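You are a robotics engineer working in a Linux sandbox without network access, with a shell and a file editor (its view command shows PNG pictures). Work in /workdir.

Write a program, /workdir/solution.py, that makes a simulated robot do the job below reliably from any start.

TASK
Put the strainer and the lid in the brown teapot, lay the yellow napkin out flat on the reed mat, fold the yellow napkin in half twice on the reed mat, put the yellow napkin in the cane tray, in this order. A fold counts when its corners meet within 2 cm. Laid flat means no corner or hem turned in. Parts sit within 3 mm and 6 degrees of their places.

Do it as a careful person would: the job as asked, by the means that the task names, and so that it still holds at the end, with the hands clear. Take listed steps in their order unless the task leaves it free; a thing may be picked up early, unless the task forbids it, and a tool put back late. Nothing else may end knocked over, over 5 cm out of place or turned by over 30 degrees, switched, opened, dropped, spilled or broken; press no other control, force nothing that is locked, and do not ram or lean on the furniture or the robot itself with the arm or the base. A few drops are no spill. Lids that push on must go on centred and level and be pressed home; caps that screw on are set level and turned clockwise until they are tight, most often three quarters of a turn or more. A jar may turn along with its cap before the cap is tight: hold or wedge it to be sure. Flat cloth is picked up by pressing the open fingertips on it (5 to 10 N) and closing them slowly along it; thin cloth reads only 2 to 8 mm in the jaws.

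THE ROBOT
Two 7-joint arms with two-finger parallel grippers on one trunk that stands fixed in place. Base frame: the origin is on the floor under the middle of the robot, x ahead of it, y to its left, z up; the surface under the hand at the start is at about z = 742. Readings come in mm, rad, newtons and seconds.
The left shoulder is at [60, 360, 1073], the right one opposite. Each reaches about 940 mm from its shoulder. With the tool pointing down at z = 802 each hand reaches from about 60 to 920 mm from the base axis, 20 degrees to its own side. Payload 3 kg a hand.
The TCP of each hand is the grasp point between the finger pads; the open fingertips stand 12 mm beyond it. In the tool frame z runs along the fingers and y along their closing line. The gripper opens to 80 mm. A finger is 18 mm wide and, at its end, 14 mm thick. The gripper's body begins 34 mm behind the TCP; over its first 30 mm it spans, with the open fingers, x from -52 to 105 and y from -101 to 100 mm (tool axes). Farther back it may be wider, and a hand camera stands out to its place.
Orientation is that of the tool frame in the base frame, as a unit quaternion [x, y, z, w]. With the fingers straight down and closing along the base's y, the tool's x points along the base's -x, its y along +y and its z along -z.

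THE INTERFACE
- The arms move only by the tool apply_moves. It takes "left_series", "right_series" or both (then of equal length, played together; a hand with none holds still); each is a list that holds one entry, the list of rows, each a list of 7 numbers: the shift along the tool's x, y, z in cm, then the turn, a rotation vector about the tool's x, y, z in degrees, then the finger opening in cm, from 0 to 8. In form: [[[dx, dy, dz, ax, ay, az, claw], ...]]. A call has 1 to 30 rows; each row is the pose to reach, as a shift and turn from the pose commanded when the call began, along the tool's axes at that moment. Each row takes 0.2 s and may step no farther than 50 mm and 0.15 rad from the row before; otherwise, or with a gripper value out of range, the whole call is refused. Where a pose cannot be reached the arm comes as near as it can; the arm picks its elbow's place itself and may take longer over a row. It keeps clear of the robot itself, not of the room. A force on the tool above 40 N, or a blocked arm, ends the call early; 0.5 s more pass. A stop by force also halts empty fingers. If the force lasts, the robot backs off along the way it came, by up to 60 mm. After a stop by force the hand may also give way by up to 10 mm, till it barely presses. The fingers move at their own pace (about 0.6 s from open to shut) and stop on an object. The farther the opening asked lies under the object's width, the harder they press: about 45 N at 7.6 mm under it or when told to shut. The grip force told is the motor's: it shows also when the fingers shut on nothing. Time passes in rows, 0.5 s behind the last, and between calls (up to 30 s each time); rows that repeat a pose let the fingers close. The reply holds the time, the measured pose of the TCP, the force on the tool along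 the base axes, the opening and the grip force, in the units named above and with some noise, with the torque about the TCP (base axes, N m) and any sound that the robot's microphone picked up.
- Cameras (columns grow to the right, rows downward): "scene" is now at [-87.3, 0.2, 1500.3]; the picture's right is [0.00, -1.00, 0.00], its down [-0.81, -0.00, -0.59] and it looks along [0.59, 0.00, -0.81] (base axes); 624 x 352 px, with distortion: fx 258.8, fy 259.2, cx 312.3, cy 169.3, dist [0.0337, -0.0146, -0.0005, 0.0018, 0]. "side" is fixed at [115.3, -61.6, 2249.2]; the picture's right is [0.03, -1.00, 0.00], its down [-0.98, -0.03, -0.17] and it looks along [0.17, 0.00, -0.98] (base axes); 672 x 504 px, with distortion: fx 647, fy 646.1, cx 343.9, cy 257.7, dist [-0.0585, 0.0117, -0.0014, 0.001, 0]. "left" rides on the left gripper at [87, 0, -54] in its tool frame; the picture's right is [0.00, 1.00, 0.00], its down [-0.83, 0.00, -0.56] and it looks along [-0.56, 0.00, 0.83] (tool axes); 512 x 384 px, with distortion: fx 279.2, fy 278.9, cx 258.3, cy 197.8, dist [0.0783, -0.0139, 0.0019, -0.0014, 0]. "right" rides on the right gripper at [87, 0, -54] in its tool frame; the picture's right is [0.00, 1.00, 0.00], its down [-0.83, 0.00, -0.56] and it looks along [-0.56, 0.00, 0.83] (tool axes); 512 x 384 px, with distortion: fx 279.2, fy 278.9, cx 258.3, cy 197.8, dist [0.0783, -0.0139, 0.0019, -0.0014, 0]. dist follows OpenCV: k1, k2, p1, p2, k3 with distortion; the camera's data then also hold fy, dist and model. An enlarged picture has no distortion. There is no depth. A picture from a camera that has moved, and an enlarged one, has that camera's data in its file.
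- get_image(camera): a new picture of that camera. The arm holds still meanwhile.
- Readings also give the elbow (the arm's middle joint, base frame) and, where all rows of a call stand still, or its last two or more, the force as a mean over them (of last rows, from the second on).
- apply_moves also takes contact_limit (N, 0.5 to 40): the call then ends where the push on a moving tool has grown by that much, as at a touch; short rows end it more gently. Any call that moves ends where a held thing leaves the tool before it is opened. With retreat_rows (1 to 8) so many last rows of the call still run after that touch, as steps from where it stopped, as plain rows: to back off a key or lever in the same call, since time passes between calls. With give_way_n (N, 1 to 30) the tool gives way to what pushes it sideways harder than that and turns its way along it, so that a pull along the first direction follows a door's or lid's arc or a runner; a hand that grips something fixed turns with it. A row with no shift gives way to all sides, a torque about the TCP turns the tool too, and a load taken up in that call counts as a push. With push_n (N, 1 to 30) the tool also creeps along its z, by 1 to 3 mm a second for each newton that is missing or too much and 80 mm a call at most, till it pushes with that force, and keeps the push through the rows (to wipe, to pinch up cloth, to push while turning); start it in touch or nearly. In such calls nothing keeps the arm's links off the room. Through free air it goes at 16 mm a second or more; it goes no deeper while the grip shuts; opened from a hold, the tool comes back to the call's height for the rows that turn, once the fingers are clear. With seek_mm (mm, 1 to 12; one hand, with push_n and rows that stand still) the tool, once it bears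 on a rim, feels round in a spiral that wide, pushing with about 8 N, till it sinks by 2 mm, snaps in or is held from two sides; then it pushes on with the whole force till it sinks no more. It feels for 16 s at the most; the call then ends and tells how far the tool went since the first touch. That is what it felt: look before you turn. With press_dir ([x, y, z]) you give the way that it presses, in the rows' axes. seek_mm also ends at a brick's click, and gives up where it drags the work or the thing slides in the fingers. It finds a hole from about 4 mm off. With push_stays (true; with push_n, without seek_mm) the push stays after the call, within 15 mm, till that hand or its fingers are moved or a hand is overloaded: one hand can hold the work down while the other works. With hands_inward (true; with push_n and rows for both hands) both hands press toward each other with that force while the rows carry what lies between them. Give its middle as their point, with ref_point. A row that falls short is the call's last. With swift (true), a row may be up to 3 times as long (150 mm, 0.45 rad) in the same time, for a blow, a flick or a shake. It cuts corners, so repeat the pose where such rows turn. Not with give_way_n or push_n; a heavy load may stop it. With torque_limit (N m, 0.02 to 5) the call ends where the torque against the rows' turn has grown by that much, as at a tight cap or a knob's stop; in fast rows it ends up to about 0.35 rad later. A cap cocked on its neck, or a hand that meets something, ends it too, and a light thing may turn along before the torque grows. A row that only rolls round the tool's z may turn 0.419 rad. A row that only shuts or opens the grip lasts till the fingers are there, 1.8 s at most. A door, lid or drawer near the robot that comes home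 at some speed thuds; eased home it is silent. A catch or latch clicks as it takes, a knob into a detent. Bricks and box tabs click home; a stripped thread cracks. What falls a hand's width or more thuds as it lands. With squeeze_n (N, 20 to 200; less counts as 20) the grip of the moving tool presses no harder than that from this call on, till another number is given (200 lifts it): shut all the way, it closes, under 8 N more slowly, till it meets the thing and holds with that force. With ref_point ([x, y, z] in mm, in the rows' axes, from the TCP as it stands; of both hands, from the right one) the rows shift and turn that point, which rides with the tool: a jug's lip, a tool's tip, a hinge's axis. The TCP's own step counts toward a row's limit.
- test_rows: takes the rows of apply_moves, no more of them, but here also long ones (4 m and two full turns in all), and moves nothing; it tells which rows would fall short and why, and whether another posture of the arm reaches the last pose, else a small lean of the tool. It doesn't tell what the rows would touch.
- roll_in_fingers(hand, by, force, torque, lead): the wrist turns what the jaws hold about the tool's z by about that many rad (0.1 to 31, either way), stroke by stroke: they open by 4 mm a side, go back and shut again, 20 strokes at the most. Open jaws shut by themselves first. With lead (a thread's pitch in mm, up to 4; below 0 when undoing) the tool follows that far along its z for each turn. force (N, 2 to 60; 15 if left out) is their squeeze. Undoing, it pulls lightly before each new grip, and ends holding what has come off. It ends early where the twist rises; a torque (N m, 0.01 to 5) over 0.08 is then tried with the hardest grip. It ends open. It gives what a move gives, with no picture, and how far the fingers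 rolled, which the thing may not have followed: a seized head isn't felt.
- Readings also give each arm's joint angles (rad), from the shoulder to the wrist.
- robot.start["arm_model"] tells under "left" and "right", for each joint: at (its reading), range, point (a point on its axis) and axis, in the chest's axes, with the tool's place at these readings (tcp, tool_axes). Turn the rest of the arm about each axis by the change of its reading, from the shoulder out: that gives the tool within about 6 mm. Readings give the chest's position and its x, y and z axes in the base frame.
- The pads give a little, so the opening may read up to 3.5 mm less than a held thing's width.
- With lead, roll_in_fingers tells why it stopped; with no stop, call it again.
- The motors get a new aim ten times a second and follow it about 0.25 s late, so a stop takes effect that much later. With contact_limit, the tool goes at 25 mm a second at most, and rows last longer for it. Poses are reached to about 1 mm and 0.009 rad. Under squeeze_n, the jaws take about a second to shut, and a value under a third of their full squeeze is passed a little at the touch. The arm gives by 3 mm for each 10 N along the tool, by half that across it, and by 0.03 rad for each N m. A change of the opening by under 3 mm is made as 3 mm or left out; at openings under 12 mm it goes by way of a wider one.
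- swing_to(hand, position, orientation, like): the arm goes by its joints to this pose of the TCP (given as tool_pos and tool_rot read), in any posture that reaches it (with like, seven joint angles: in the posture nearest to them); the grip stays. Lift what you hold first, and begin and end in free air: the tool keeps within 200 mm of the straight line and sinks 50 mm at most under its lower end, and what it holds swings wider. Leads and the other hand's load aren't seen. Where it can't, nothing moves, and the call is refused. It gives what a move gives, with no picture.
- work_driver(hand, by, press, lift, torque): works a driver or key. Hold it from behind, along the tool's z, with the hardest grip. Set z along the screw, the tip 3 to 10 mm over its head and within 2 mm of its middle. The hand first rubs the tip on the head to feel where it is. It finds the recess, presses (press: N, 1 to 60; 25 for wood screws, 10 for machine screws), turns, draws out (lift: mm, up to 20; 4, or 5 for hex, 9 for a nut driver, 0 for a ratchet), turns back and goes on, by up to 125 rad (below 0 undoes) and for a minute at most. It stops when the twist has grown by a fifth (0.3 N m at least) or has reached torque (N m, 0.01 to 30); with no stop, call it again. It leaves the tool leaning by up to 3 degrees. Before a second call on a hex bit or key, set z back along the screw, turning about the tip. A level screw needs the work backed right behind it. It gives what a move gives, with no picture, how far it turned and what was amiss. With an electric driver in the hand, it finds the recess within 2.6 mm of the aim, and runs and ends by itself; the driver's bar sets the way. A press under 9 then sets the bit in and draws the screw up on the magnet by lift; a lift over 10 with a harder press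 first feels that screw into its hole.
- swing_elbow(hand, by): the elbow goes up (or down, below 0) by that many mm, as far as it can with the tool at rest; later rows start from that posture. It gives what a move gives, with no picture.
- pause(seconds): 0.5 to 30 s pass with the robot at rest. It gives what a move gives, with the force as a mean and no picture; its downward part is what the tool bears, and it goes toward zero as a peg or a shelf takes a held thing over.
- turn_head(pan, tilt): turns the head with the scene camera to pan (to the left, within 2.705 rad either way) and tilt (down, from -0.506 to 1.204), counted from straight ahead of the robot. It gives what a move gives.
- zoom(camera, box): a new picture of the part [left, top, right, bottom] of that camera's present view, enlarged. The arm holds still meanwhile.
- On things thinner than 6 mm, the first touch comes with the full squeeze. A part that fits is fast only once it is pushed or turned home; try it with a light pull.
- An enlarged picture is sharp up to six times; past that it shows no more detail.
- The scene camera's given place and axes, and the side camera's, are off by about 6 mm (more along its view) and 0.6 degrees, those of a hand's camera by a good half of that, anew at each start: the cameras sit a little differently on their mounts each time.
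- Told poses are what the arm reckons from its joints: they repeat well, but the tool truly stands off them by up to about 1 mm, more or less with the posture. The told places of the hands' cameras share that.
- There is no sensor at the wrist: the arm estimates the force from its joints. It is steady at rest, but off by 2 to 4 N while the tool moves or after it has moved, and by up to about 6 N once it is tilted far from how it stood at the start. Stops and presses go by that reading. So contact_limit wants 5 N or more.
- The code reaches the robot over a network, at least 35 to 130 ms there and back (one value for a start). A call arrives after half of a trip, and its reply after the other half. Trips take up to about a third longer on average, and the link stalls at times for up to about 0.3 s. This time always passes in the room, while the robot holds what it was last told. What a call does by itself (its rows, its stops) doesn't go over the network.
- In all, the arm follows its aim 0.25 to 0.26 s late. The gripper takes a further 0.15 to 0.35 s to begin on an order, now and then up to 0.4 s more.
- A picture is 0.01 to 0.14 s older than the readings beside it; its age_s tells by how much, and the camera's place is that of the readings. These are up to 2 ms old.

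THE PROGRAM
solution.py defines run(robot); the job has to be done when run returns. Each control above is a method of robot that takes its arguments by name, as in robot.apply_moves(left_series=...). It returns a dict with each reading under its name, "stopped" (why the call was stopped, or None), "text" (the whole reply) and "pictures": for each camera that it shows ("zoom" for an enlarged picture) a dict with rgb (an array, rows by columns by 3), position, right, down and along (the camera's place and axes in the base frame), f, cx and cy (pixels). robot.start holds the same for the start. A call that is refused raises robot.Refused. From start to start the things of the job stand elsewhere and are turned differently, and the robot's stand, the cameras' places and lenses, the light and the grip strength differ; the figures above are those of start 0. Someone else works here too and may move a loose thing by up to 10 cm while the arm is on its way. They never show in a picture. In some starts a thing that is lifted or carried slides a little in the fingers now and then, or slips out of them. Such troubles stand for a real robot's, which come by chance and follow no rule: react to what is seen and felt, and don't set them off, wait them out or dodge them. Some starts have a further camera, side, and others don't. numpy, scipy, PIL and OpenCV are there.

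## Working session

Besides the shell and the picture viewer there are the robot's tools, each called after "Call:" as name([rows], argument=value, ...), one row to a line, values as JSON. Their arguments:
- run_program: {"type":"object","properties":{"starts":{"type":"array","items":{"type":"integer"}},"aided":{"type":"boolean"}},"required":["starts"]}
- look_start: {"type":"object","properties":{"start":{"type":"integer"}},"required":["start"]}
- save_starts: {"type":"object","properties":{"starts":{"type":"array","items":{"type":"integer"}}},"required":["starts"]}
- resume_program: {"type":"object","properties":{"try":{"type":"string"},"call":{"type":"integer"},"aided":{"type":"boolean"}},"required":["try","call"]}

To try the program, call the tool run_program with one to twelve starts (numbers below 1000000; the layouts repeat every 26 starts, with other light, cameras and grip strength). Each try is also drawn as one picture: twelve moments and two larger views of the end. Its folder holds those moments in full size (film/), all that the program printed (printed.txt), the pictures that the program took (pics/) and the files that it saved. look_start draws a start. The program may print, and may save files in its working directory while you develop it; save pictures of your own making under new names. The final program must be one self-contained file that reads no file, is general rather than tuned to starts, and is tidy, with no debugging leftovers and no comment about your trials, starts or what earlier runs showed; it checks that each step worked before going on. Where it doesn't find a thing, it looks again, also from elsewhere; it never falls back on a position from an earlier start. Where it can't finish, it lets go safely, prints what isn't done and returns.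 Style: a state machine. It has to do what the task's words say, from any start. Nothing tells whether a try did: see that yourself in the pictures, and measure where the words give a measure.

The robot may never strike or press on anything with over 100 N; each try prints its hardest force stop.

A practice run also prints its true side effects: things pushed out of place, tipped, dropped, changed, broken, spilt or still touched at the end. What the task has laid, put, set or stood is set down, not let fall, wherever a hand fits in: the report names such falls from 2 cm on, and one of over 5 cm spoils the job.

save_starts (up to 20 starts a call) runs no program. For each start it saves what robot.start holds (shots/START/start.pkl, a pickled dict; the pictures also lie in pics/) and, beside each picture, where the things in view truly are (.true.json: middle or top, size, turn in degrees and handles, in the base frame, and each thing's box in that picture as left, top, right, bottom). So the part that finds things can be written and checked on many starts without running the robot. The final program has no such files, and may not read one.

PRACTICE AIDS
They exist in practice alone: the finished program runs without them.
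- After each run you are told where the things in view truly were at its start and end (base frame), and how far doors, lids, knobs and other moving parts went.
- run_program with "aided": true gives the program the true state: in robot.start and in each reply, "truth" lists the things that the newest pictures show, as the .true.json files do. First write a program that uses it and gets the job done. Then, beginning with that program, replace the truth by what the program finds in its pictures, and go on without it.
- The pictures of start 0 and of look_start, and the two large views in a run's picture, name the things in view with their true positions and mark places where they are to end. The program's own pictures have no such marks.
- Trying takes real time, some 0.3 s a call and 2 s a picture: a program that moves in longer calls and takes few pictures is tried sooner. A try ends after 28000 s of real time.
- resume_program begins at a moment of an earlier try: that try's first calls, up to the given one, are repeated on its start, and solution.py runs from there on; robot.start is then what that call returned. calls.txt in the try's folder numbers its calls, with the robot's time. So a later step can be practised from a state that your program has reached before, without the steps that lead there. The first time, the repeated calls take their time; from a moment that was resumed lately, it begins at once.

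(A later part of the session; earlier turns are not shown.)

View /tmp/ov0.png

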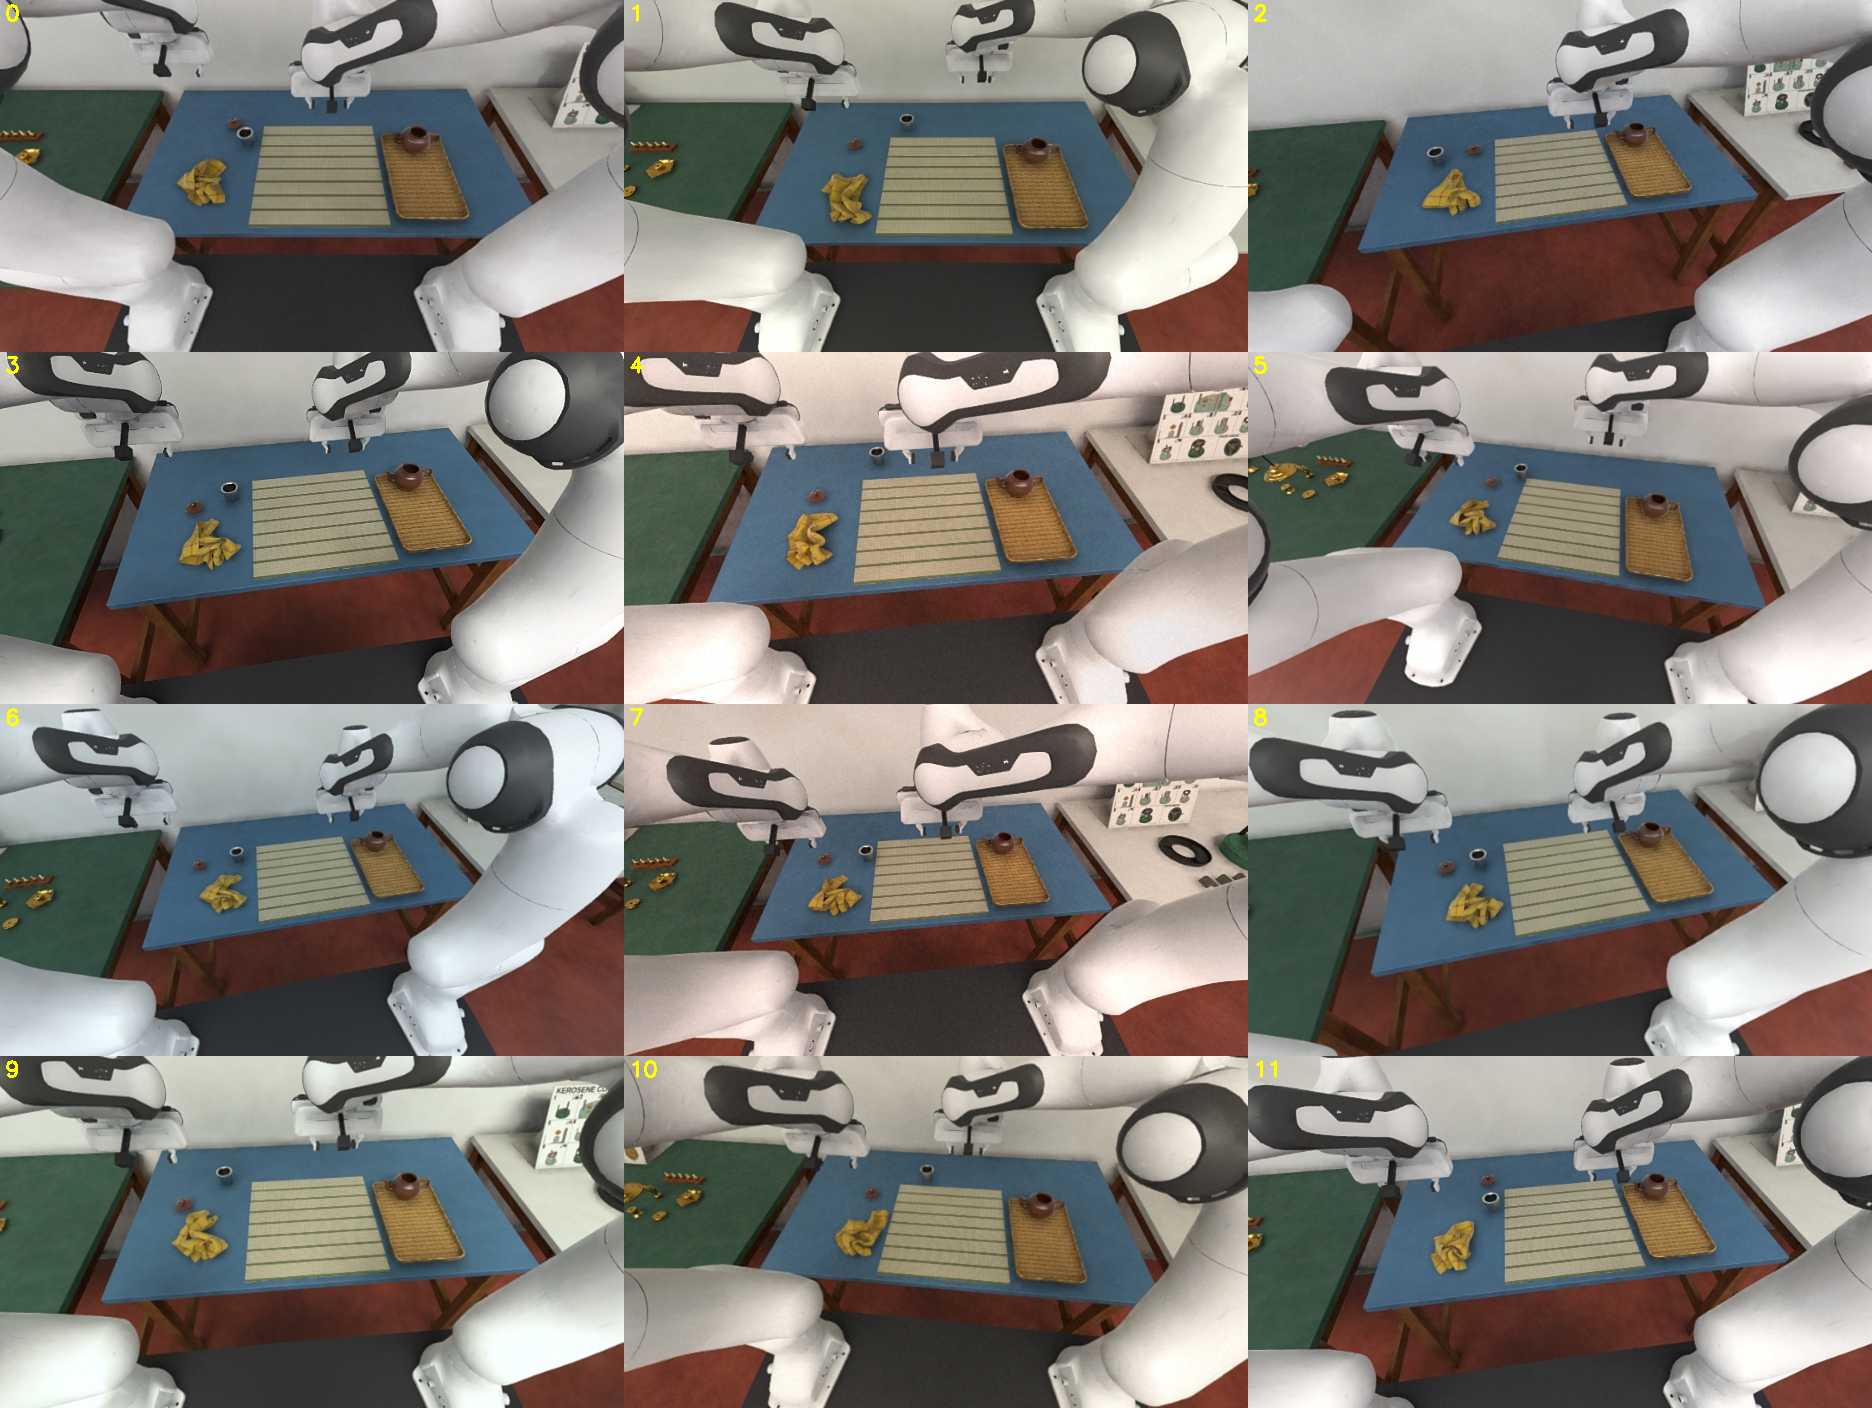

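View /tmp/ov12.png

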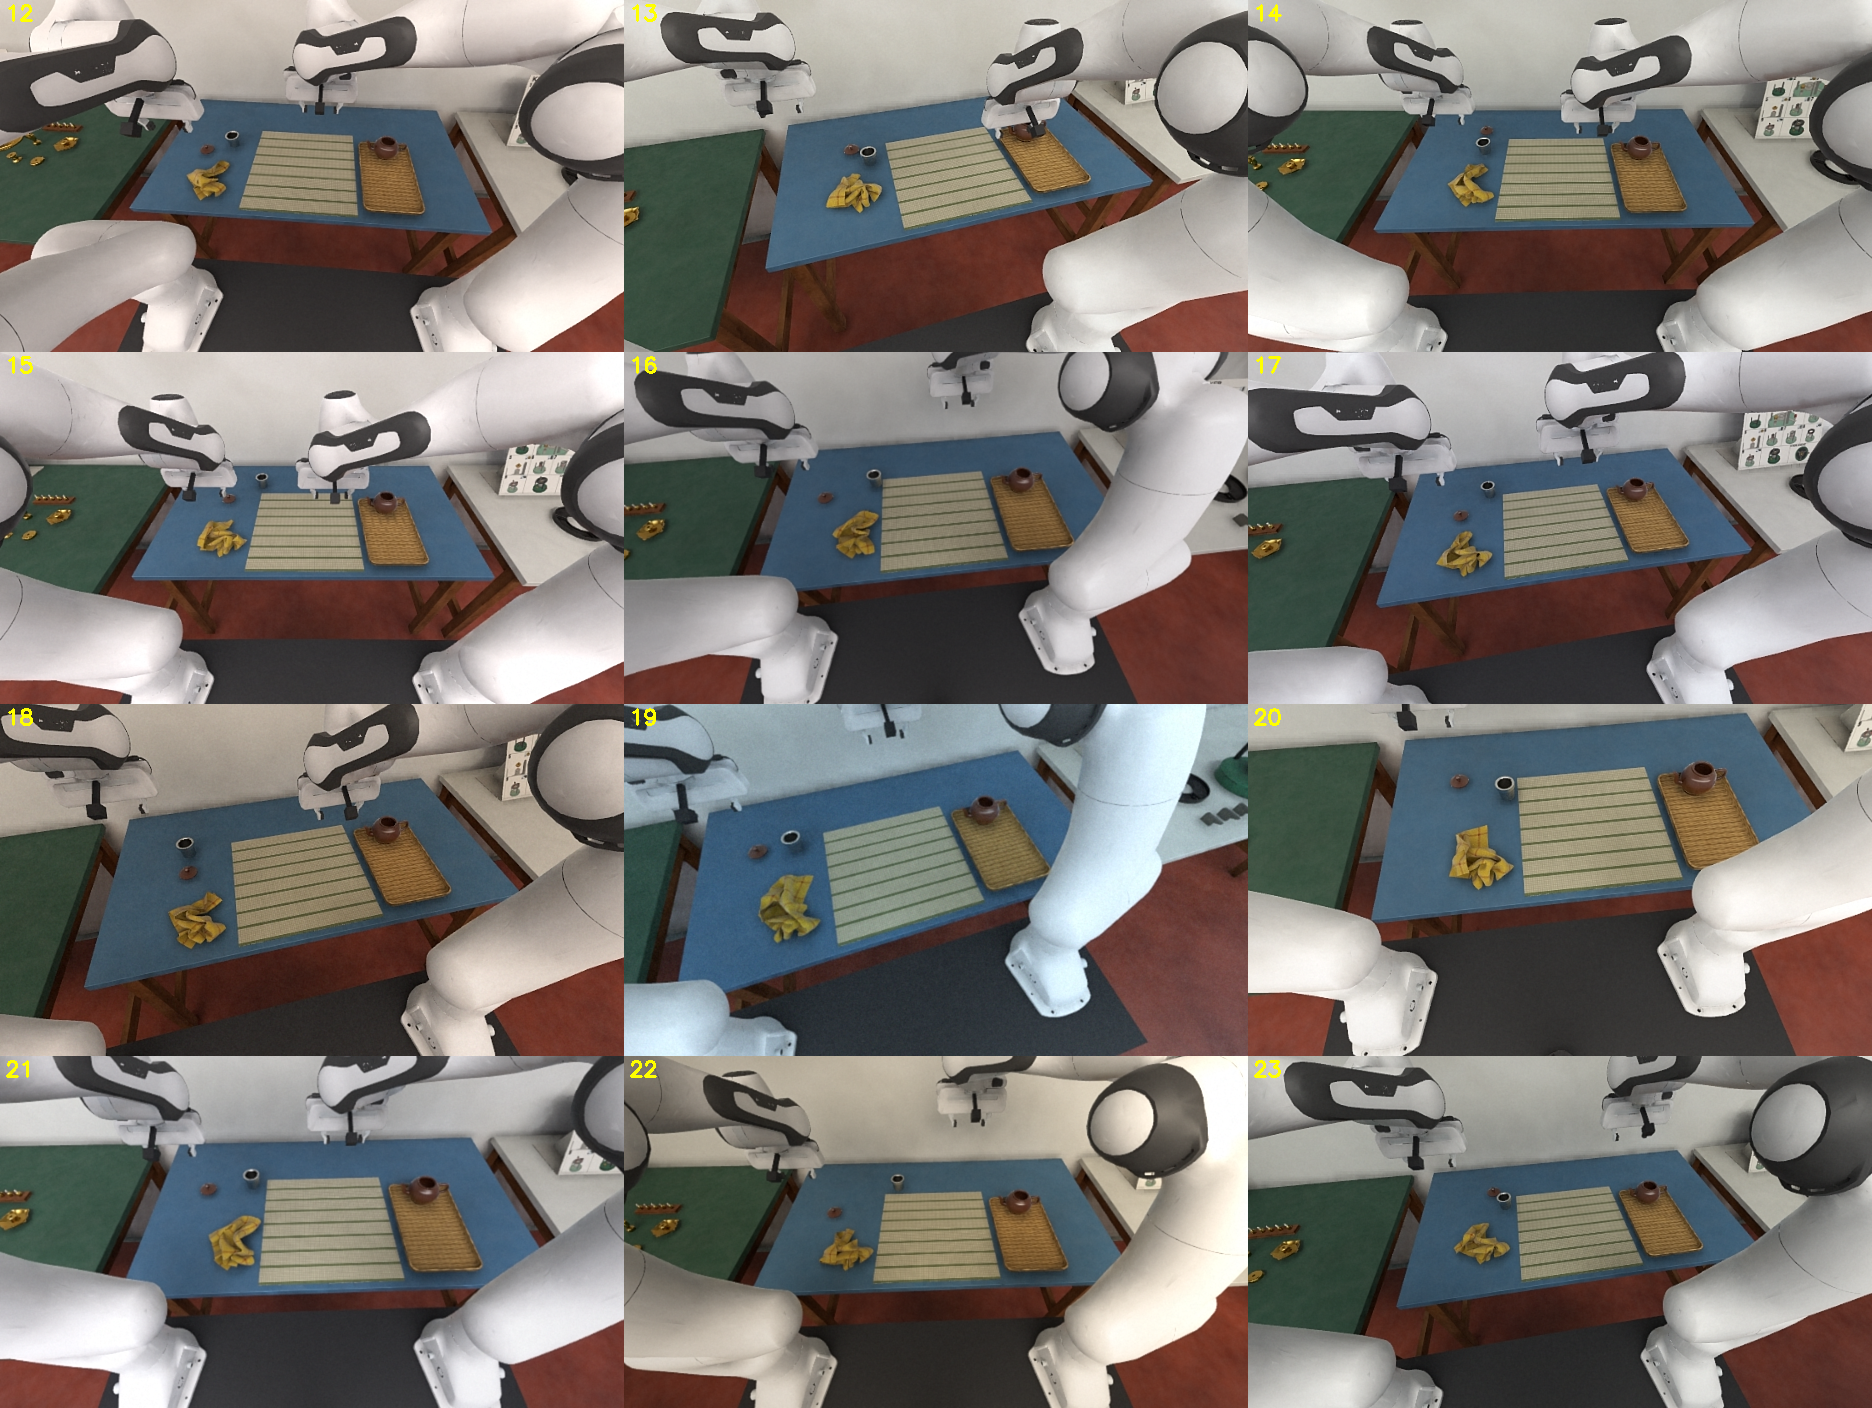

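```bash
cd /workdir; cat > tools/ov2.py <<'E'
import pickle, json, glob, numpy as np, cv2
for s in range(40):
    d=pickle.load(open(f'shots/{s}/start.pkl','rb'))
    th={}
    for f in glob.glob(f'shots/{s}/pics/*.true.json'):
        for t in json.load(open(f))['things']: th[t['name']]=t
    c=lambda n:(tuple(int(v) for v in (th[n].get('centre') or th[n]['top'])[:2]) if n in th else None)
    print(s,'side' in d['pictures'],'mat',c('reed mat'),th['reed mat']['yaw'],'pot',c('brown teapot'),'str',c('teapot strainer'),'lid',c('brown teapot lid'),'nap',c('yellow napkin'),int(d['pictures']['scene']['f']),int(d['pictures']['left']['f']))
E
python3 tools/ov2.py
```

```text
0 True mat (465, -20) 0.0 pot (570, -370) str (595, 253) lid (694, 322) nap (403, 375) 258 279
1 True mat (465, -20) 0.0 pot (570, -370) str (743, 131) lid (642, 342) nap (364, 312) 255 279
2 True mat (715, -120) 0.0 pot None str (825, 313) lid (873, 181) nap (636, 244) 290 279
3 True mat (615, -120) 0.0 pot (720, -470) str (745, 172) lid (713, 301) nap (530, 237) 302 279
4 True mat (515, -20) 0.0 pot None str (833, 142) lid (658, 359) nap (462, 347) 281 279
5 True mat (515, 80) 0.0 pot (620, -270) str (739, 324) lid (672, 449) nap (452, 451) 235 279
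6 True mat (615, -120) 0.0 pot (720, -470) str (755, 181) lid (745, 355) nap (556, 238) 234 279
7 True mat (565, -20) 0.0 pot None str (672, 234) lid (681, 424) nap (468, 339) 232 279
8 True mat (615, -220) 0.0 pot (720, -570) str (732, 92) lid (740, 213) nap (536, 123) 288 279
9 True mat (565, -70) 0.0 pot None str (791, 246) lid (676, 387) nap (511, 308) 289 279
10 True mat (515, 30) 0.0 pot (620, -320) str (781, 136) lid (664, 358) nap (449, 343) 254 279
11 True mat (615, -120) 0.0 pot (720, -470) str (730, 142) lid (897, 165) nap (552, 264) 292 279
12 True mat (565, 80) 0.0 pot (670, -270) str (683, 409) lid (635, 519) nap (462, 452) 232 279
13 True mat (665, -270) 0.0 pot (770, -620) str (784, 21) lid (871, 86) nap (630, 91) 292 279
14 True mat (615, -20) 0.0 pot (720, -370) str (752, 294) lid (891, 312) nap (546, 314) 251 279
15 True mat (615, 30) 0.0 pot (720, -320) str (894, 250) lid (786, 396) nap (539, 369) 240 279
16 True mat (465, -70) 0.0 pot (570, -420) str (662, 177) lid (601, 382) nap (404, 242) 239 279
17 True mat (615, -120) 0.0 pot None str (840, 156) lid (722, 272) nap (511, 239) 257 279
18 True mat (565, -120) 0.0 pot (670, -470) str (759, 250) lid (660, 250) nap (458, 217) 291 279
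19 True mat (465, -70) 0.0 pot (570, -420) str (642, 240) lid (660, 365) nap (391, 274) 278 279
20 True mat (465, -170) 0.0 pot (570, -520) str (611, 85) lid (685, 240) nap (364, 175) 301 279
21 True mat (465, -70) 0.0 pot (570, -420) str (659, 201) lid (637, 369) nap (389, 237) 266 279
22 True mat (515, -20) 0.0 pot (620, -370) str (776, 140) lid (624, 402) nap (420, 311) 240 279
23 True mat (565, -170) 0.0 pot (670, -520) str (726, 97) lid (822, 150) nap (517, 185) 247 279
24 True mat (565, -170) 0.0 pot (670, -520) str (760, 86) lid (712, 182) nap (495, 138) 254 279
25 True mat (665, -270) 0.0 pot None str (794, 28) lid (895, 57) nap (602, 105) 298 279
26 True mat (465, -20) 0.0 pot (570, -370) str (595, 253) lid (694, 322) nap (403, 375) 251 279
27 True mat (465, -20) 0.0 pot (570, -370) str (743, 131) lid (642, 342) nap (364, 312) 299 279
28 True mat (715, -120) 0.0 pot None str (825, 313) lid (873, 181) nap (636, 244) 255 279
29 True mat (615, -120) 0.0 pot (720, -470) str (745, 172) lid (713, 301) nap (530, 237) 230 279
30 True mat (515, -20) 0.0 pot (620, -370) str (833, 142) lid (658, 359) nap (462, 347) 291 279
31 True mat (515, 80) 0.0 pot (620, -270) str (739, 324) lid (672, 449) nap (452, 451) 270 279
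32 True mat (615, -120) 0.0 pot (720, -470) str (755, 181) lid (745, 355) nap (556, 238) 245 279
33 True mat (565, -20) 0.0 pot (670, -370) str (672, 234) lid (681, 424) nap (468, 339) 244 279
34 True mat (615, -220) 0.0 pot None str (732, 92) lid (740, 213) nap (536, 123) 257 279
35 True mat (565, -70) 0.0 pot (670, -420) str (791, 246) lid (676, 387) nap (511, 308) 229 279
36 True mat (515, 30) 0.0 pot (620, -320) str (781, 136) lid (664, 358) nap (449, 343) 237 279
37 True mat (615, -120) 0.0 pot (720, -470) str (730, 142) lid (897, 165) nap (552, 264) 249 279
38 True mat (565, 80) 0.0 pot (670, -270) str (683, 409) lid (635, 519) nap (462, 452) 252 279
39 True mat (665, -270) 0.0 pot None str (784, 21) lid (871, 86) nap (630, 91) 225 279
```

```bash
mkdir -p /workdir/dev && cd /workdir/dev && cat > base0.py <<'E'
import time, json, pickle, os
import numpy as np, cv2
from scipy.spatial.transform import Rotation as Rot, Slerp
np.set_printoptions(precision=1, suppress=True, linewidth=160)
DOWN = np.array([[-1.,0,0],[0,1,0],[0,0,-1]])
def rz(a): return Rot.from_rotvec([0,0,np.radians(a)]).as_matrix()
def tool(yaw=0., tilt=0., roll=0.):
    # tilt>0: fingers point outward along the yaw direction
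    return rz(yaw) @ Rot.from_rotvec([0,-np.radians(tilt),0]).as_matrix() @ DOWN @ rz(roll)
class Rig:
    def __init__(s, robot):
        s.r=robot; s.last=robot.start; s.cmd={}; s.claw={}
        s.sync()
        for h in ('left','right'): s.claw[h]=80. if s.last[h+'_grasp_force']<5 else 0.
    def pose(s,h):
        return np.array(s.last[h+'_tool_pos'],float), Rot.from_quat(s.last[h+'_tool_rot']).as_matrix()
    def sync(s,hs=('left','right')):
        for h in hs: s.cmd[h]=s.pose(h)
    def rows(s,h,poses):
        p0,R0=s.cmd[h]
        return [[*(R0.T@(p-p0)/10), *np.degrees(Rot.from_matrix(R0.T@R).as_rotvec()), c/10] for p,R,c in poses]
    def play(s, series, **kw):
        n=len(next(iter(series.values())))
        for i in range(0,n,30):
            a={h+'_series':[[[float(v) for v in r] for r in s.rows(h,ps[i:i+30])]] for h,ps in series.items()}
            t=time.time()
            s.last=s.r.apply_moves(**a,**kw)
            for h,ps in series.items():
                p,R,c=ps[i:i+30][-1]; s.cmd[h]=(p,R); s.claw[h]=c
                e=np.linalg.norm(s.pose(h)[0]-p)
                if e>4 or 'push_n' in kw or s.last['stopped']:
                    print('  off',h,round(e,1),s.last['stopped'],s.pose(h)[0]); s.sync([h])
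            if s.last['stopped']: break
        return s.last
    def go(s, step=45., hold=0, turn=0.14, **kw):
        ways={h:kw.pop(h) for h in ('left','right') if h in kw}
        ways={h:(w if isinstance(w,list) else [w]) for h,w in ways.items()}
        cur={h:(*s.cmd[h],s.claw[h]) for h in ways}; out={h:[] for h in ways}
        for k in range(max(map(len,ways.values()))):
            nxt={}
            for h,w in ways.items():
                t=w[min(k,len(w)-1)]; t=tuple(t)+(None,)*(3-len(t))
                nxt[h]=tuple(cur[h][j] if t[j] is None else (np.array(t[j],float) if j<2 else t[j]) for j in range(3))
            n=1
            for h in ways:
                n=max(n,int(np.ceil(np.linalg.norm(nxt[h][0]-cur[h][0])/step)),int(np.ceil(Rot.from_matrix(cur[h][1].T@nxt[h][1]).magnitude()/turn)))
            for h in ways:
                rv=Rot.from_matrix(cur[h][1].T@nxt[h][1]).as_rotvec()
                for i in range(1,n+1):
                    f=i/n
                    out[h].append((cur[h][0]+f*(nxt[h][0]-cur[h][0]),cur[h][1]@Rot.from_rotvec(f*rv).as_matrix(),nxt[h][2]))
            cur=nxt
        for h in ways: out[h]+= [out[h][-1]]*hold
        return s.play(out,**kw)
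    def img(s,c):
        s.last=s.r.get_image(camera=c); return s.last['pictures'][c]
    def zoom(s,c,box):
        s.last=s.r.zoom(camera=c,box=[int(v) for v in box]); return s.last['pictures']['zoom']
def truth(d,name):
    for t in d.get('truth',[]):
        if t['name']==name: return t
def project(pic,P):
    P=np.atleast_2d(P)-pic['position']
    z=P@pic['along']; x=P@pic['right']/z; y=P@pic['down']/z
    if pic.get('dist') is not None:
        k1,k2,p1,p2,k3=pic['dist']; r=x*x+y*y; g=1+k1*r+k2*r*r+k3*r**3
        x,y=x*g+2*p1*x*y+p2*(r+2*x*x), y*g+p1*(r+2*y*y)+2*p2*x*y
    return np.c_[x*pic['f']+pic['cx'], y*pic.get('fy',pic['f'])+pic['cy']]
def zoom_at(g,c,pic,P,rad):
    u,v=project(pic,P)[0]; r=rad*pic['f']/((np.array(P)-pic['position'])@pic['along'])
    h,w=pic['rgb'].shape[:2]
    return g.zoom(c,[max(0,u-r*w/h),max(0,v-r),min(w,u+r*w/h),min(h,v+r)])
E
cat > e1.py <<'E'
def run(robot):
    g=Rig(robot); T=time.time()
    print(os.getcwd(), robot.start['truth'])
    nap=np.array(truth(robot.start,'yellow napkin')['centre']); st=np.array(truth(robot.start,'teapot strainer')['centre']); lid=np.array(truth(robot.start,'brown teapot lid')['centre']); pot=np.array(truth(robot.start,'brown teapot')['centre'])
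    r=g.go(left=(nap+[0,0,250],tool(0,-20)), right=(pot+[0,0,150],tool(0,-10)))
    print(r['text'], list(r['pictures']), time.time()-T)
    p=g.img('left'); print(time.time()-T, g.last['text'])
    z=zoom_at(g,'left',p,nap,130); print({k:(v if k!='rgb' else v.shape) for k,v in z.items()}, time.time()-T, g.last['text'])
    p=g.img('right'); zoom_at(g,'right',p,pot,80)
    g.go(left=(st+[-120,0,100],tool(0,10)))
    p=g.img('left'); zoom_at(g,'left',p,st,50); zoom_at(g,'left',p,lid,40)
    g.go(left=(nap+[0,0,150],tool(0,0),50))
    print(time.time()-T)
    r=g.go(left=([nap[0],nap[1],750],), contact_limit=6); print(r['text'],time.time()-T)
    r=g.go(left=(None,None,0),hold=4); print(r['text'],time.time()-T)
    r=g.go(left=([500,150,1120],), right=([600,-400,1100],tool(0,0))); print(r['text'],time.time()-T)
    p=g.img('scene'); print(truth(g.last,'yellow napkin'))
    zoom_at(g,'scene',p,[500,150,980],200)
    r=g.go(left=([350,150,900],)); r=g.go(left=[([450,0,790],),([620,-100,770],)]); print(time.time()-T)
    r=g.go(left=(None,None,80),hold=3); 
    g.go(left=([450,0,1050],tool(0,-20)))
    p=g.img('left'); print(truth(g.last,'yellow napkin'),time.time()-T)
    zoom_at(g,'left',p,truth(g.last,'yellow napkin')['centre'],170)
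    r=robot.test_rows(left_series=[[[-50,0,0,0,0,0,8]]]); print({k:v for k,v in r.items() if k!='pictures'})
E
cat base0.py e1.py > ../solution.py
```

```text
(no output)
```

Call:
run_program(starts=[0], aided=true)

```text
start 0: the program ran to its end; ended at 30 s after 22 calls; force stops 0; side effects: none; picture: runs/003_start0/film.png
truly, at the start (base frame, mm): teapot strainer middle [595.0, 253.0, 768.0], turned -26.0 degrees; brown teapot lid middle [694.0, 322.0, 756.0], turned -24.0 degrees; yellow napkin middle [403.0, 375.0, 759.0], its own corners [[319.0, 367.0, 741.0], [335.0, 291.0, 741.0], [491.0, 331.0, 741.0], [369.0, 393.0, 760.0]], 21% lying open; reed mat top [465.0, -20.0, 742.0], turned 0.0 degrees; tea tray top [447.0, -370.0, 745.0], turned -90.0 degrees; brown teapot middle [570.0, -370.0, 785.0], turned -90.0 degrees; cane tray middle [447.0, -370.0, 751.0], turned -90.0 degrees
truly, at the end (base frame, mm): teapot strainer middle [595.0, 253.0, 768.0], turned -26.0 degrees; brown teapot lid middle [694.0, 322.0, 756.0], turned -24.0 degrees; yellow napkin middle [587.0, -84.0, 756.0], its own corners [[473.0, -41.0, 748.0], [489.0, -78.0, 747.0], [581.0, -50.0, 743.0], [558.0, -63.0, 783.0]], 21% lying open; reed mat top [465.0, -20.0, 742.0], turned 0.0 degrees; tea tray top [447.0, -370.0, 745.0], turned -90.0 degrees; brown teapot middle [570.0, -370.0, 785.0], turned -90.0 degrees; cane tray middle [447.0, -370.0, 751.0], turned -90.0 degrees
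]
right_opening: 80.0
right_grasp_force: 0.1
right_joint angles: [0.115, -0.042, -0.188, 2.04, -0.005, 1.141, -0.075]
right_elbow: [129.1, -368.0, 1392.0]
left joints allow a turn about the tool's z of: [4.014, -1.745]
right joints allow a turn about the tool's z of: [2.094, -3.491]
chest position: [-0.0, 0.0, 1073.0]
chest axes: [[1.0, 0.0, 0.0], [0.0, 1.0, -0.0001], [0.0, 0.0001, 1.0]]
head pan, tilt: [0.003, 0.941] 99.55403780937195
{'name': 'yellow napkin', 'centre': [490.0, 146.0, 1075.0], 'corners': [[418.0, 191.0, 1084.0], [406.0, 173.0, 1085.0], [519.0, 81.0, 1071.0], [546.0, 169.0, 1079.0]], 'top_z': 1139.0, 'own_corners': [[444.0, 173.0, 985.0], [454.0, 106.0, 989.0], [506.0, 136.0, 1017.0], [447.0, 175.0, 1105.0]], 'lies_open': 0.13}
135.6498830318451
{'name': 'yellow napkin', 'centre': [587.0, -84.0, 756.0], 'corners': [[604.0, 3.0, 748.0], [473.0, -41.0, 748.0], [515.0, -144.0, 758.0], [652.0, -123.0, 769.0]], 'top_z': 791.0, 'own_corners': [[473.0, -41.0, 748.0], [489.0, -78.0, 747.0], [581.0, -50.0, 743.0], [558.0, -63.0, 783.0]], 'lies_open': 0.21} 155.9881718158722
{'stopped': None, 'text': 'left hand would fall short: row 1 (row 1: the arm is stretched; short by 236.0 mm and 0.0 rad; no clear posture reaches the last pose from here)', 'left hand would fall short': 'row 1 (row 1: the arm is stretched; short by 236.0 mm and 0.0 rad; no clear posture reaches the last pose from here)', 'truth': [{'name': 'teapot strainer', 'centre': [595.0, 253.0, 768.0], 'size': [59.0, 59.0, 57.0], 'yaw': -26.0, 'tilt': 0, 'foot_top_z': [740.0, 797.0]}, {'name': 'brown teapot lid', 'centre': [694.0, 322.0, 756.0], 'size': [60.0, 60.0, 33.0], 'yaw': -24.0, 'tilt': 0, 'foot_top_z': [740.0, 773.0]}, {'name': 'yellow napkin', 'centre': [587.0, -84.0, 756.0], 'corners': [[604.0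, 3.0, 748.0], [473.0, -41.0, 748.0], [515.0, -144.0, 758.0], [652.0, -123.0, 769.0]], 'top_z': 791.0, 'own_corners': [[473.0, -41.0, 748.0], [489.0, -78.0, 747.0], [581.0, -50.0, 743.0], [558.0, -63.0, 783.0]], 'lies_open': 0.21}, {'name': 'reed mat', 'top': [465.0, -20.0, 742.0], 'size': [440.0, 440.0], 'yaw': 0.0}, {'name': 'tea tray', 'top': [447.0, -370.0, 745.0], 'size': [206.0, 346.0], 'yaw': -90.0}, {'name': 'brown teapot', 'centre': [570.0, -370.0, 785.0], 'size': [180.0, 106.0, 80.0], 'yaw': -90.0, 'tilt': 0, 'foot_top_z': [745.0, 825.0]}, {'name': 'cane tray', 'centre': [447.0, -370.0, 751.0], 'size': [220.0, 360.0, 22.0], 'yaw': -90.0, 'tilt': 0, 'foot_top_z': [740.0, 762.0]}]}
```

```bash
cd /workdir; ls runs/003_start0 runs/003_start0/pics; cat runs/003_start0/calls.txt | cut -c1-150; grep -v -E "^(left_|right_|chest|head|left joints|right joints)" runs/003_start0/printed.txt | cut -c1-330 | head -40
```

```text
runs/003_start0:
calls.txt
film
film.png
pics
printed.txt
solution.py

runs/003_start0/pics:
000_left.json
000_left.png
000_right.json
000_right.png
000_scene.json
000_scene.png
000_side.json
000_side.png
002_left.json
002_left.png
003_zoom.json
003_zoom.png
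004_right.json
004_right.png
005_zoom.json
005_zoom.png
007_left.json
007_left.png
008_zoom.json
008_zoom.png
009_zoom.json
009_zoom.png
017_scene.json
017_scene.png
018_zoom.json
018_zoom.png
024_left.json
024_left.png
025_zoom.json
025_zoom.png
1 2.2 s apply_moves
2 2.3 s get_image
3 2.3 s zoom
4 2.4 s get_image
5 2.5 s zoom
6 4.1 s apply_moves
7 4.1 s get_image
8 4.2 s zoom
9 4.3 s zoom
10 5.7 s apply_moves
11 12.1 s apply_moves
12 18.5 s apply_moves
13 21.1 s apply_moves
14 21.2 s get_image
15 21.2 s zoom
16 23.0 s apply_moves
17 25.6 s apply_moves
18 27.8 s apply_moves
19 29.9 s apply_moves
20 30.0 s get_image
21 30.1 s zoom
22 30.2 s test_rows
/workdir/runs/003_start0 [{'name': 'teapot strainer', 'centre': [595.0, 253.0, 768.0], 'size': [59.0, 59.0, 57.0], 'yaw': -26.0, 'tilt': 0, 'foot_top_z': [740.0, 797.0]}, {'name': 'brown teapot lid', 'centre': [694.0, 322.0, 756.0], 'size': [60.0, 60.0, 33.0], 'yaw': -24.0, 'tilt': 0, 'foot_top_z': [740.0, 773.0]}, {'name': 'yel
t: 2.2
4.811116456985474 taken
{'position': array([ 338.6,  374.8, 1088.5]), 'right': array([ 0.,  1., -0.]), 'down': array([ 1. , -0. ,  0.2]), 'along': array([ 0.2, -0. , -1. ]), 'f': 499.0, 'cx': 255.0, 'cy': 220.5, 'age_s': 0.033, 'rgb': (384, 512, 3)} 5.9629504680633545 1.79 times; it has an f, cx and cy of its own
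15.226407051086426
  off left 19.8 stopped in row 4 (left hand): the force on the tool changed by as much as was asked; the commanded pose now lies on the row's line, as far along as the tool got [402.4 375.  769.8]
t: 12.1
stopped in row 4 (left hand): the force on the tool changed by as much as was asked; the commanded pose now lies on the row's line, as far along as the tool got 36.223341941833496
t: 18.5
t: 21.1
{'name': 'yellow napkin', 'centre': [490.0, 146.0, 1075.0], 'corners': [[418.0, 191.0, 1084.0], [406.0, 173.0, 1085.0], [519.0, 81.0, 1071.0], [546.0, 169.0, 1079.0]], 'top_z': 1139.0, 'own_corners': [[444.0, 173.0, 985.0], [454.0, 106.0, 989.0], [506.0, 136.0, 1017.0], [447.0, 175.0, 1105.0]], 'lies_open': 0.13}
135.6498830318451
{'name': 'yellow napkin', 'centre': [587.0, -84.0, 756.0], 'corners': [[604.0, 3.0, 748.0], [473.0, -41.0, 748.0], [515.0, -144.0, 758.0], [652.0, -123.0, 769.0]], 'top_z': 791.0, 'own_corners': [[473.0, -41.0, 748.0], [489.0, -78.0, 747.0], [581.0, -50.0, 743.0], [558.0, -63.0, 783.0]], 'lies_open': 0.21} 155.9881718158722
{'stopped': None, 'text': 'left hand would fall short: row 1 (row 1: the arm is stretched; short by 236.0 mm and 0.0 rad; no clear posture reaches the last pose from here)', 'left hand would fall short': 'row 1 (row 1: the arm is stretched; short by 236.0 mm and 0.0 rad; no clear posture reaches the last pose from here)', 'truth
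```

View /workdir/runs/003_start0/film.png

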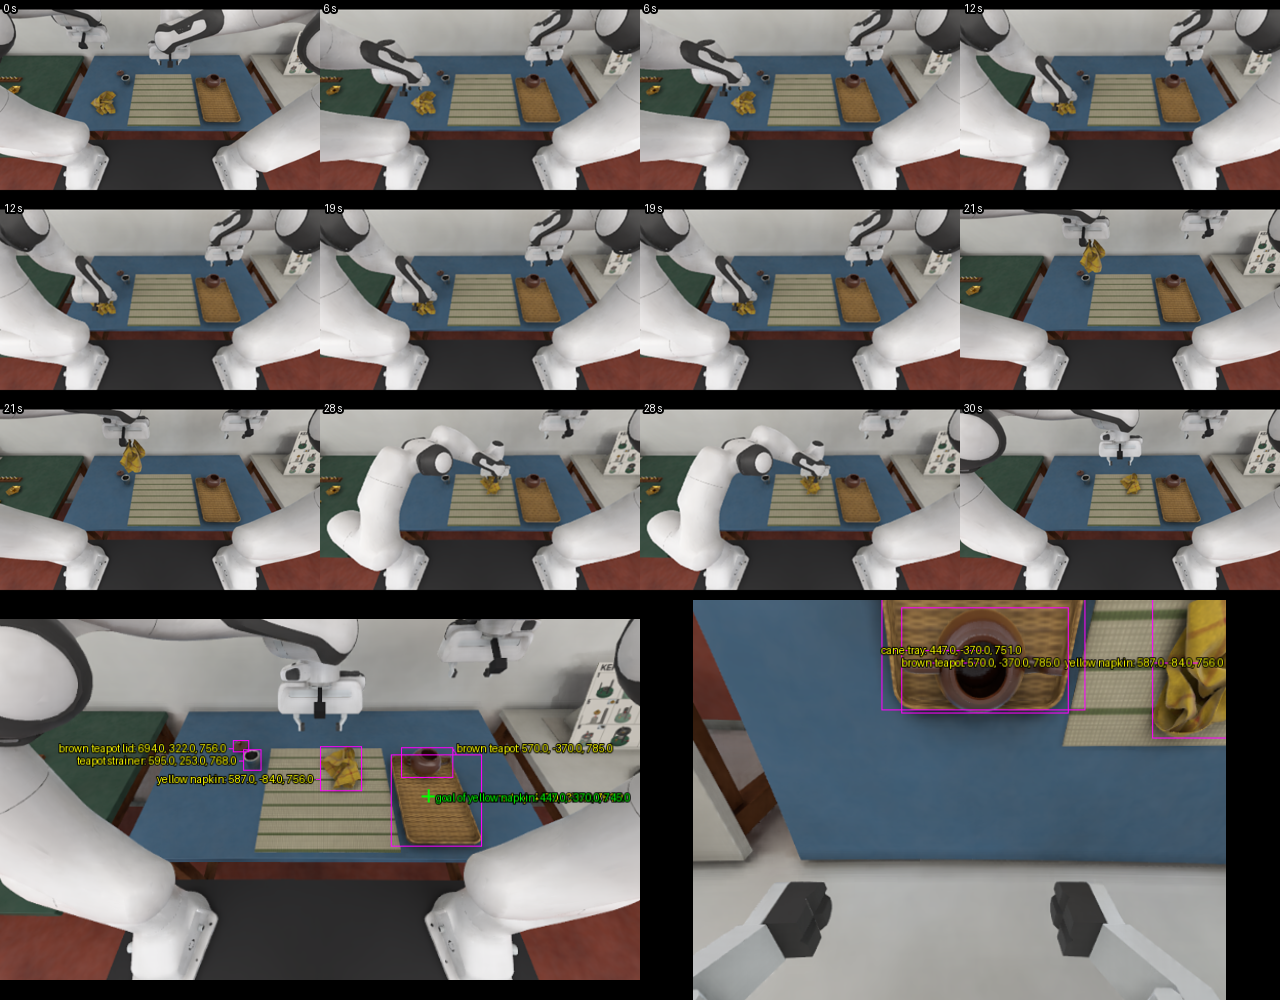

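```bash
cd /workdir; cat > tools/mont.py <<'E'
import sys, cv2, numpy as np, os
# mont.py out cols width files...
out,cols,w=sys.argv[1],int(sys.argv[2]),int(sys.argv[3]); ims=[]
for f in sys.argv[4:]:
    im=cv2.imread(f); h=int(w*0.75); s=min(w/im.shape[1],h/im.shape[0]); im=cv2.resize(im,None,fx=s,fy=s,interpolation=cv2.INTER_AREA if s<1 else cv2.INTER_CUBIC)
    c=np.zeros((h,w,3),np.uint8); c[:im.shape[0],:im.shape[1]]=im[:h,:w]
    cv2.putText(c,os.path.basename(f)[:-4],(3,14),0,0.45,(255,255,255),1); ims.append(c)
while len(ims)%cols: ims.append(ims[0]*0)
cv2.imwrite(out,np.vstack([np.hstack(ims[i:i+cols]) for i in range(0,len(ims),cols)]))
E
P=runs/003_start0/pics; python3 tools/mont.py /tmp/m.png 3 512 $P/003_zoom.png $P/005_zoom.png $P/008_zoom.png $P/009_zoom.png $P/018_zoom.png $P/025_zoom.png; grep -E "left_(opening|grasp|ft_force|tool_pos)" runs/003_start0/printed.txt | tail -16 | paste - - - -
```

```text
left_tool_pos: [402.1, 375.4, 1009.5]	left_ft_force: [-0.5, -1.0, -1.1]	left_opening: 80.0	left_grasp_force: 0.2
left_tool_pos: [402.4, 375.0, 769.8]	left_ft_force: [-0.1, -3.1, 0.5]	left_opening: 50.0	left_grasp_force: 0.0
left_tool_pos: [402.5, 374.9, 769.9]	left_ft_force: [0.0, -3.2, 0.7]	left_opening: 2.8	left_grasp_force: 10.7
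left_tool_pos: [500.5, 149.9, 1121.3]	left_ft_force: [2.1, -4.0, -1.0]	left_opening: 2.8	left_grasp_force: 11.2
```

View /tmp/m.png

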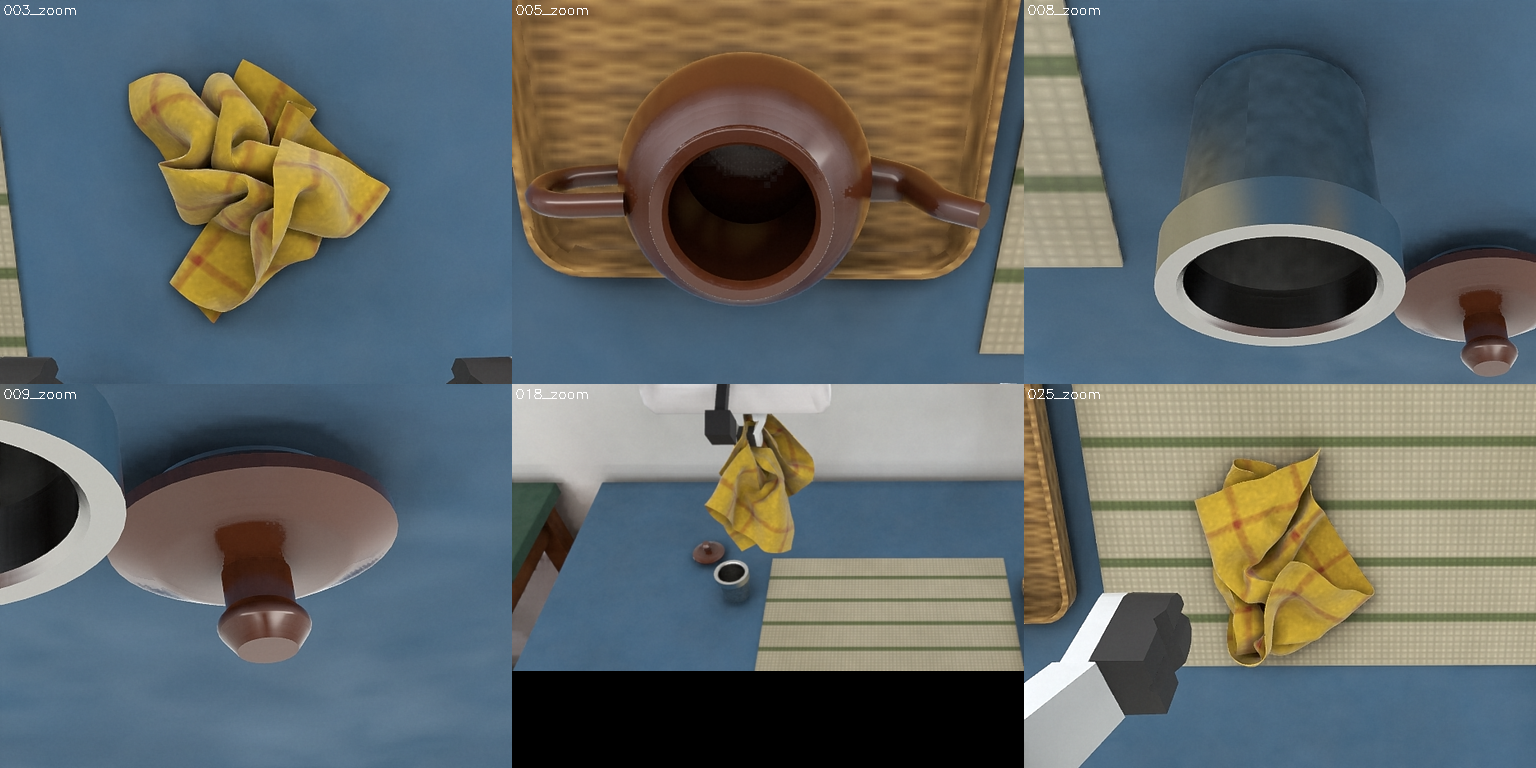

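```bash
cd /workdir/dev; which gcc g++ cc clang; python3 -c "import numba" 2>&1; python3 -c "import matplotlib" 2>&1 | tail -1; cat >> base0.py <<'E'
T0=time.time()
def brief(g,tag,h='left'):
    r=g.last; n=truth(r,'yellow napkin')
    print(f"[{r.get('t')} s / {time.time()-T0:.0f}] {tag}", h, r[h+'_tool_pos'], 'F',r[h+'_ft_force'],'open',r[h+'_opening'],'grip',r[h+'_grasp_force'], (r['stopped'] or '')[:60], (np.array(n['own_corners'],int).tolist(),n['lies_open']) if n else '', flush=True)
def wrap(a): return (a+180)%360-180
E
cat > e2.py <<'E'
def run(robot):
    g=Rig(robot)
    n=truth(robot.start,'yellow napkin'); nap=np.array(n['centre']); mat=np.array(truth(robot.start,'reed mat')['top'])
    g.go(left=(nap+[30,0,250],tool(0,-20)), right=([450,-400,1050],tool(0,0)))
    p=g.img('left'); zoom_at(g,'left',p,nap,130); brief(g,'look')
    C=np.array(n['own_corners']); d=np.linalg.norm((C-nap)[:,:2],axis=1); c=C[np.argmax(d)]
    u=(nap-c)[:2]; u/=np.linalg.norm(u); yaw=np.degrees(np.arctan2(u[1],u[0])); yaw=(yaw+90)%180-90
    q=c[:2]+u*14; print('corner',c,'yaw',yaw)
    g.go(left=[([*q,830],tool(yaw),45),([*q,756],)]); brief(g,'down')
    g.go(left=(None,None,45),hold=2,push_n=7); brief(g,'pressed')
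    g.go(left=[(None,None,30),(None,None,15),(None,None,0)],push_n=7); brief(g,'shut')
    g.go(left=[([*q,900],),([mat[0],mat[1]+100,1220],tool(0))],right=([mat[0]-50,mat[1]-280,1000],tool(60,50)),hold=3); brief(g,'hang')
    p=g.img('scene'); zoom_at(g,'scene',p,[mat[0],mat[1]+100,1000],260); brief(g,'hang')
    p=g.img('right'); brief(g,'hang')
    g.go(left=(None,tool(-80)),hold=3)
    p=g.img('scene'); zoom_at(g,'scene',p,[mat[0],mat[1]+100,1000],260); brief(g,'hang')
    p=g.img('right')
    g.go(left=[([mat[0],mat[1]-200,1150],),([mat[0],mat[1]-100,950],),([mat[0],mat[1]+50,820],),([mat[0],mat[1]+210,760],)],right=([450,-500,1100],tool(0,0))); brief(g,'laid')
    g.go(left=(None,None,45)); brief(g,'open')
    g.go(left=[([mat[0],mat[1]+210,860],),([mat[0]+50,mat[1],1080],tool(0,-25),80)])
    p=g.img('left'); zoom_at(g,'left',p,mat,220); brief(g,'end')
E
cat base0.py e2.py > ../solution.py
```

```text
Traceback (most recent call last):
  File "<string>", line 1, in <module>
    import numba
ModuleNotFoundError: No module named 'numba'
ModuleNotFoundError: No module named 'matplotlib'
which: no gcc in (/usr/local/sbin:/usr/local/bin:/usr/sbin:/usr/bin:/sbin:/bin)
which: no g++ in (/usr/local/sbin:/usr/local/bin:/usr/sbin:/usr/bin:/sbin:/bin)
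which: no cc in (/usr/local/sbin:/usr/local/bin:/usr/sbin:/usr/bin:/sbin:/bin)
which: no clang in (/usr/local/sbin:/usr/local/bin:/usr/sbin:/usr/bin:/sbin:/bin)
```

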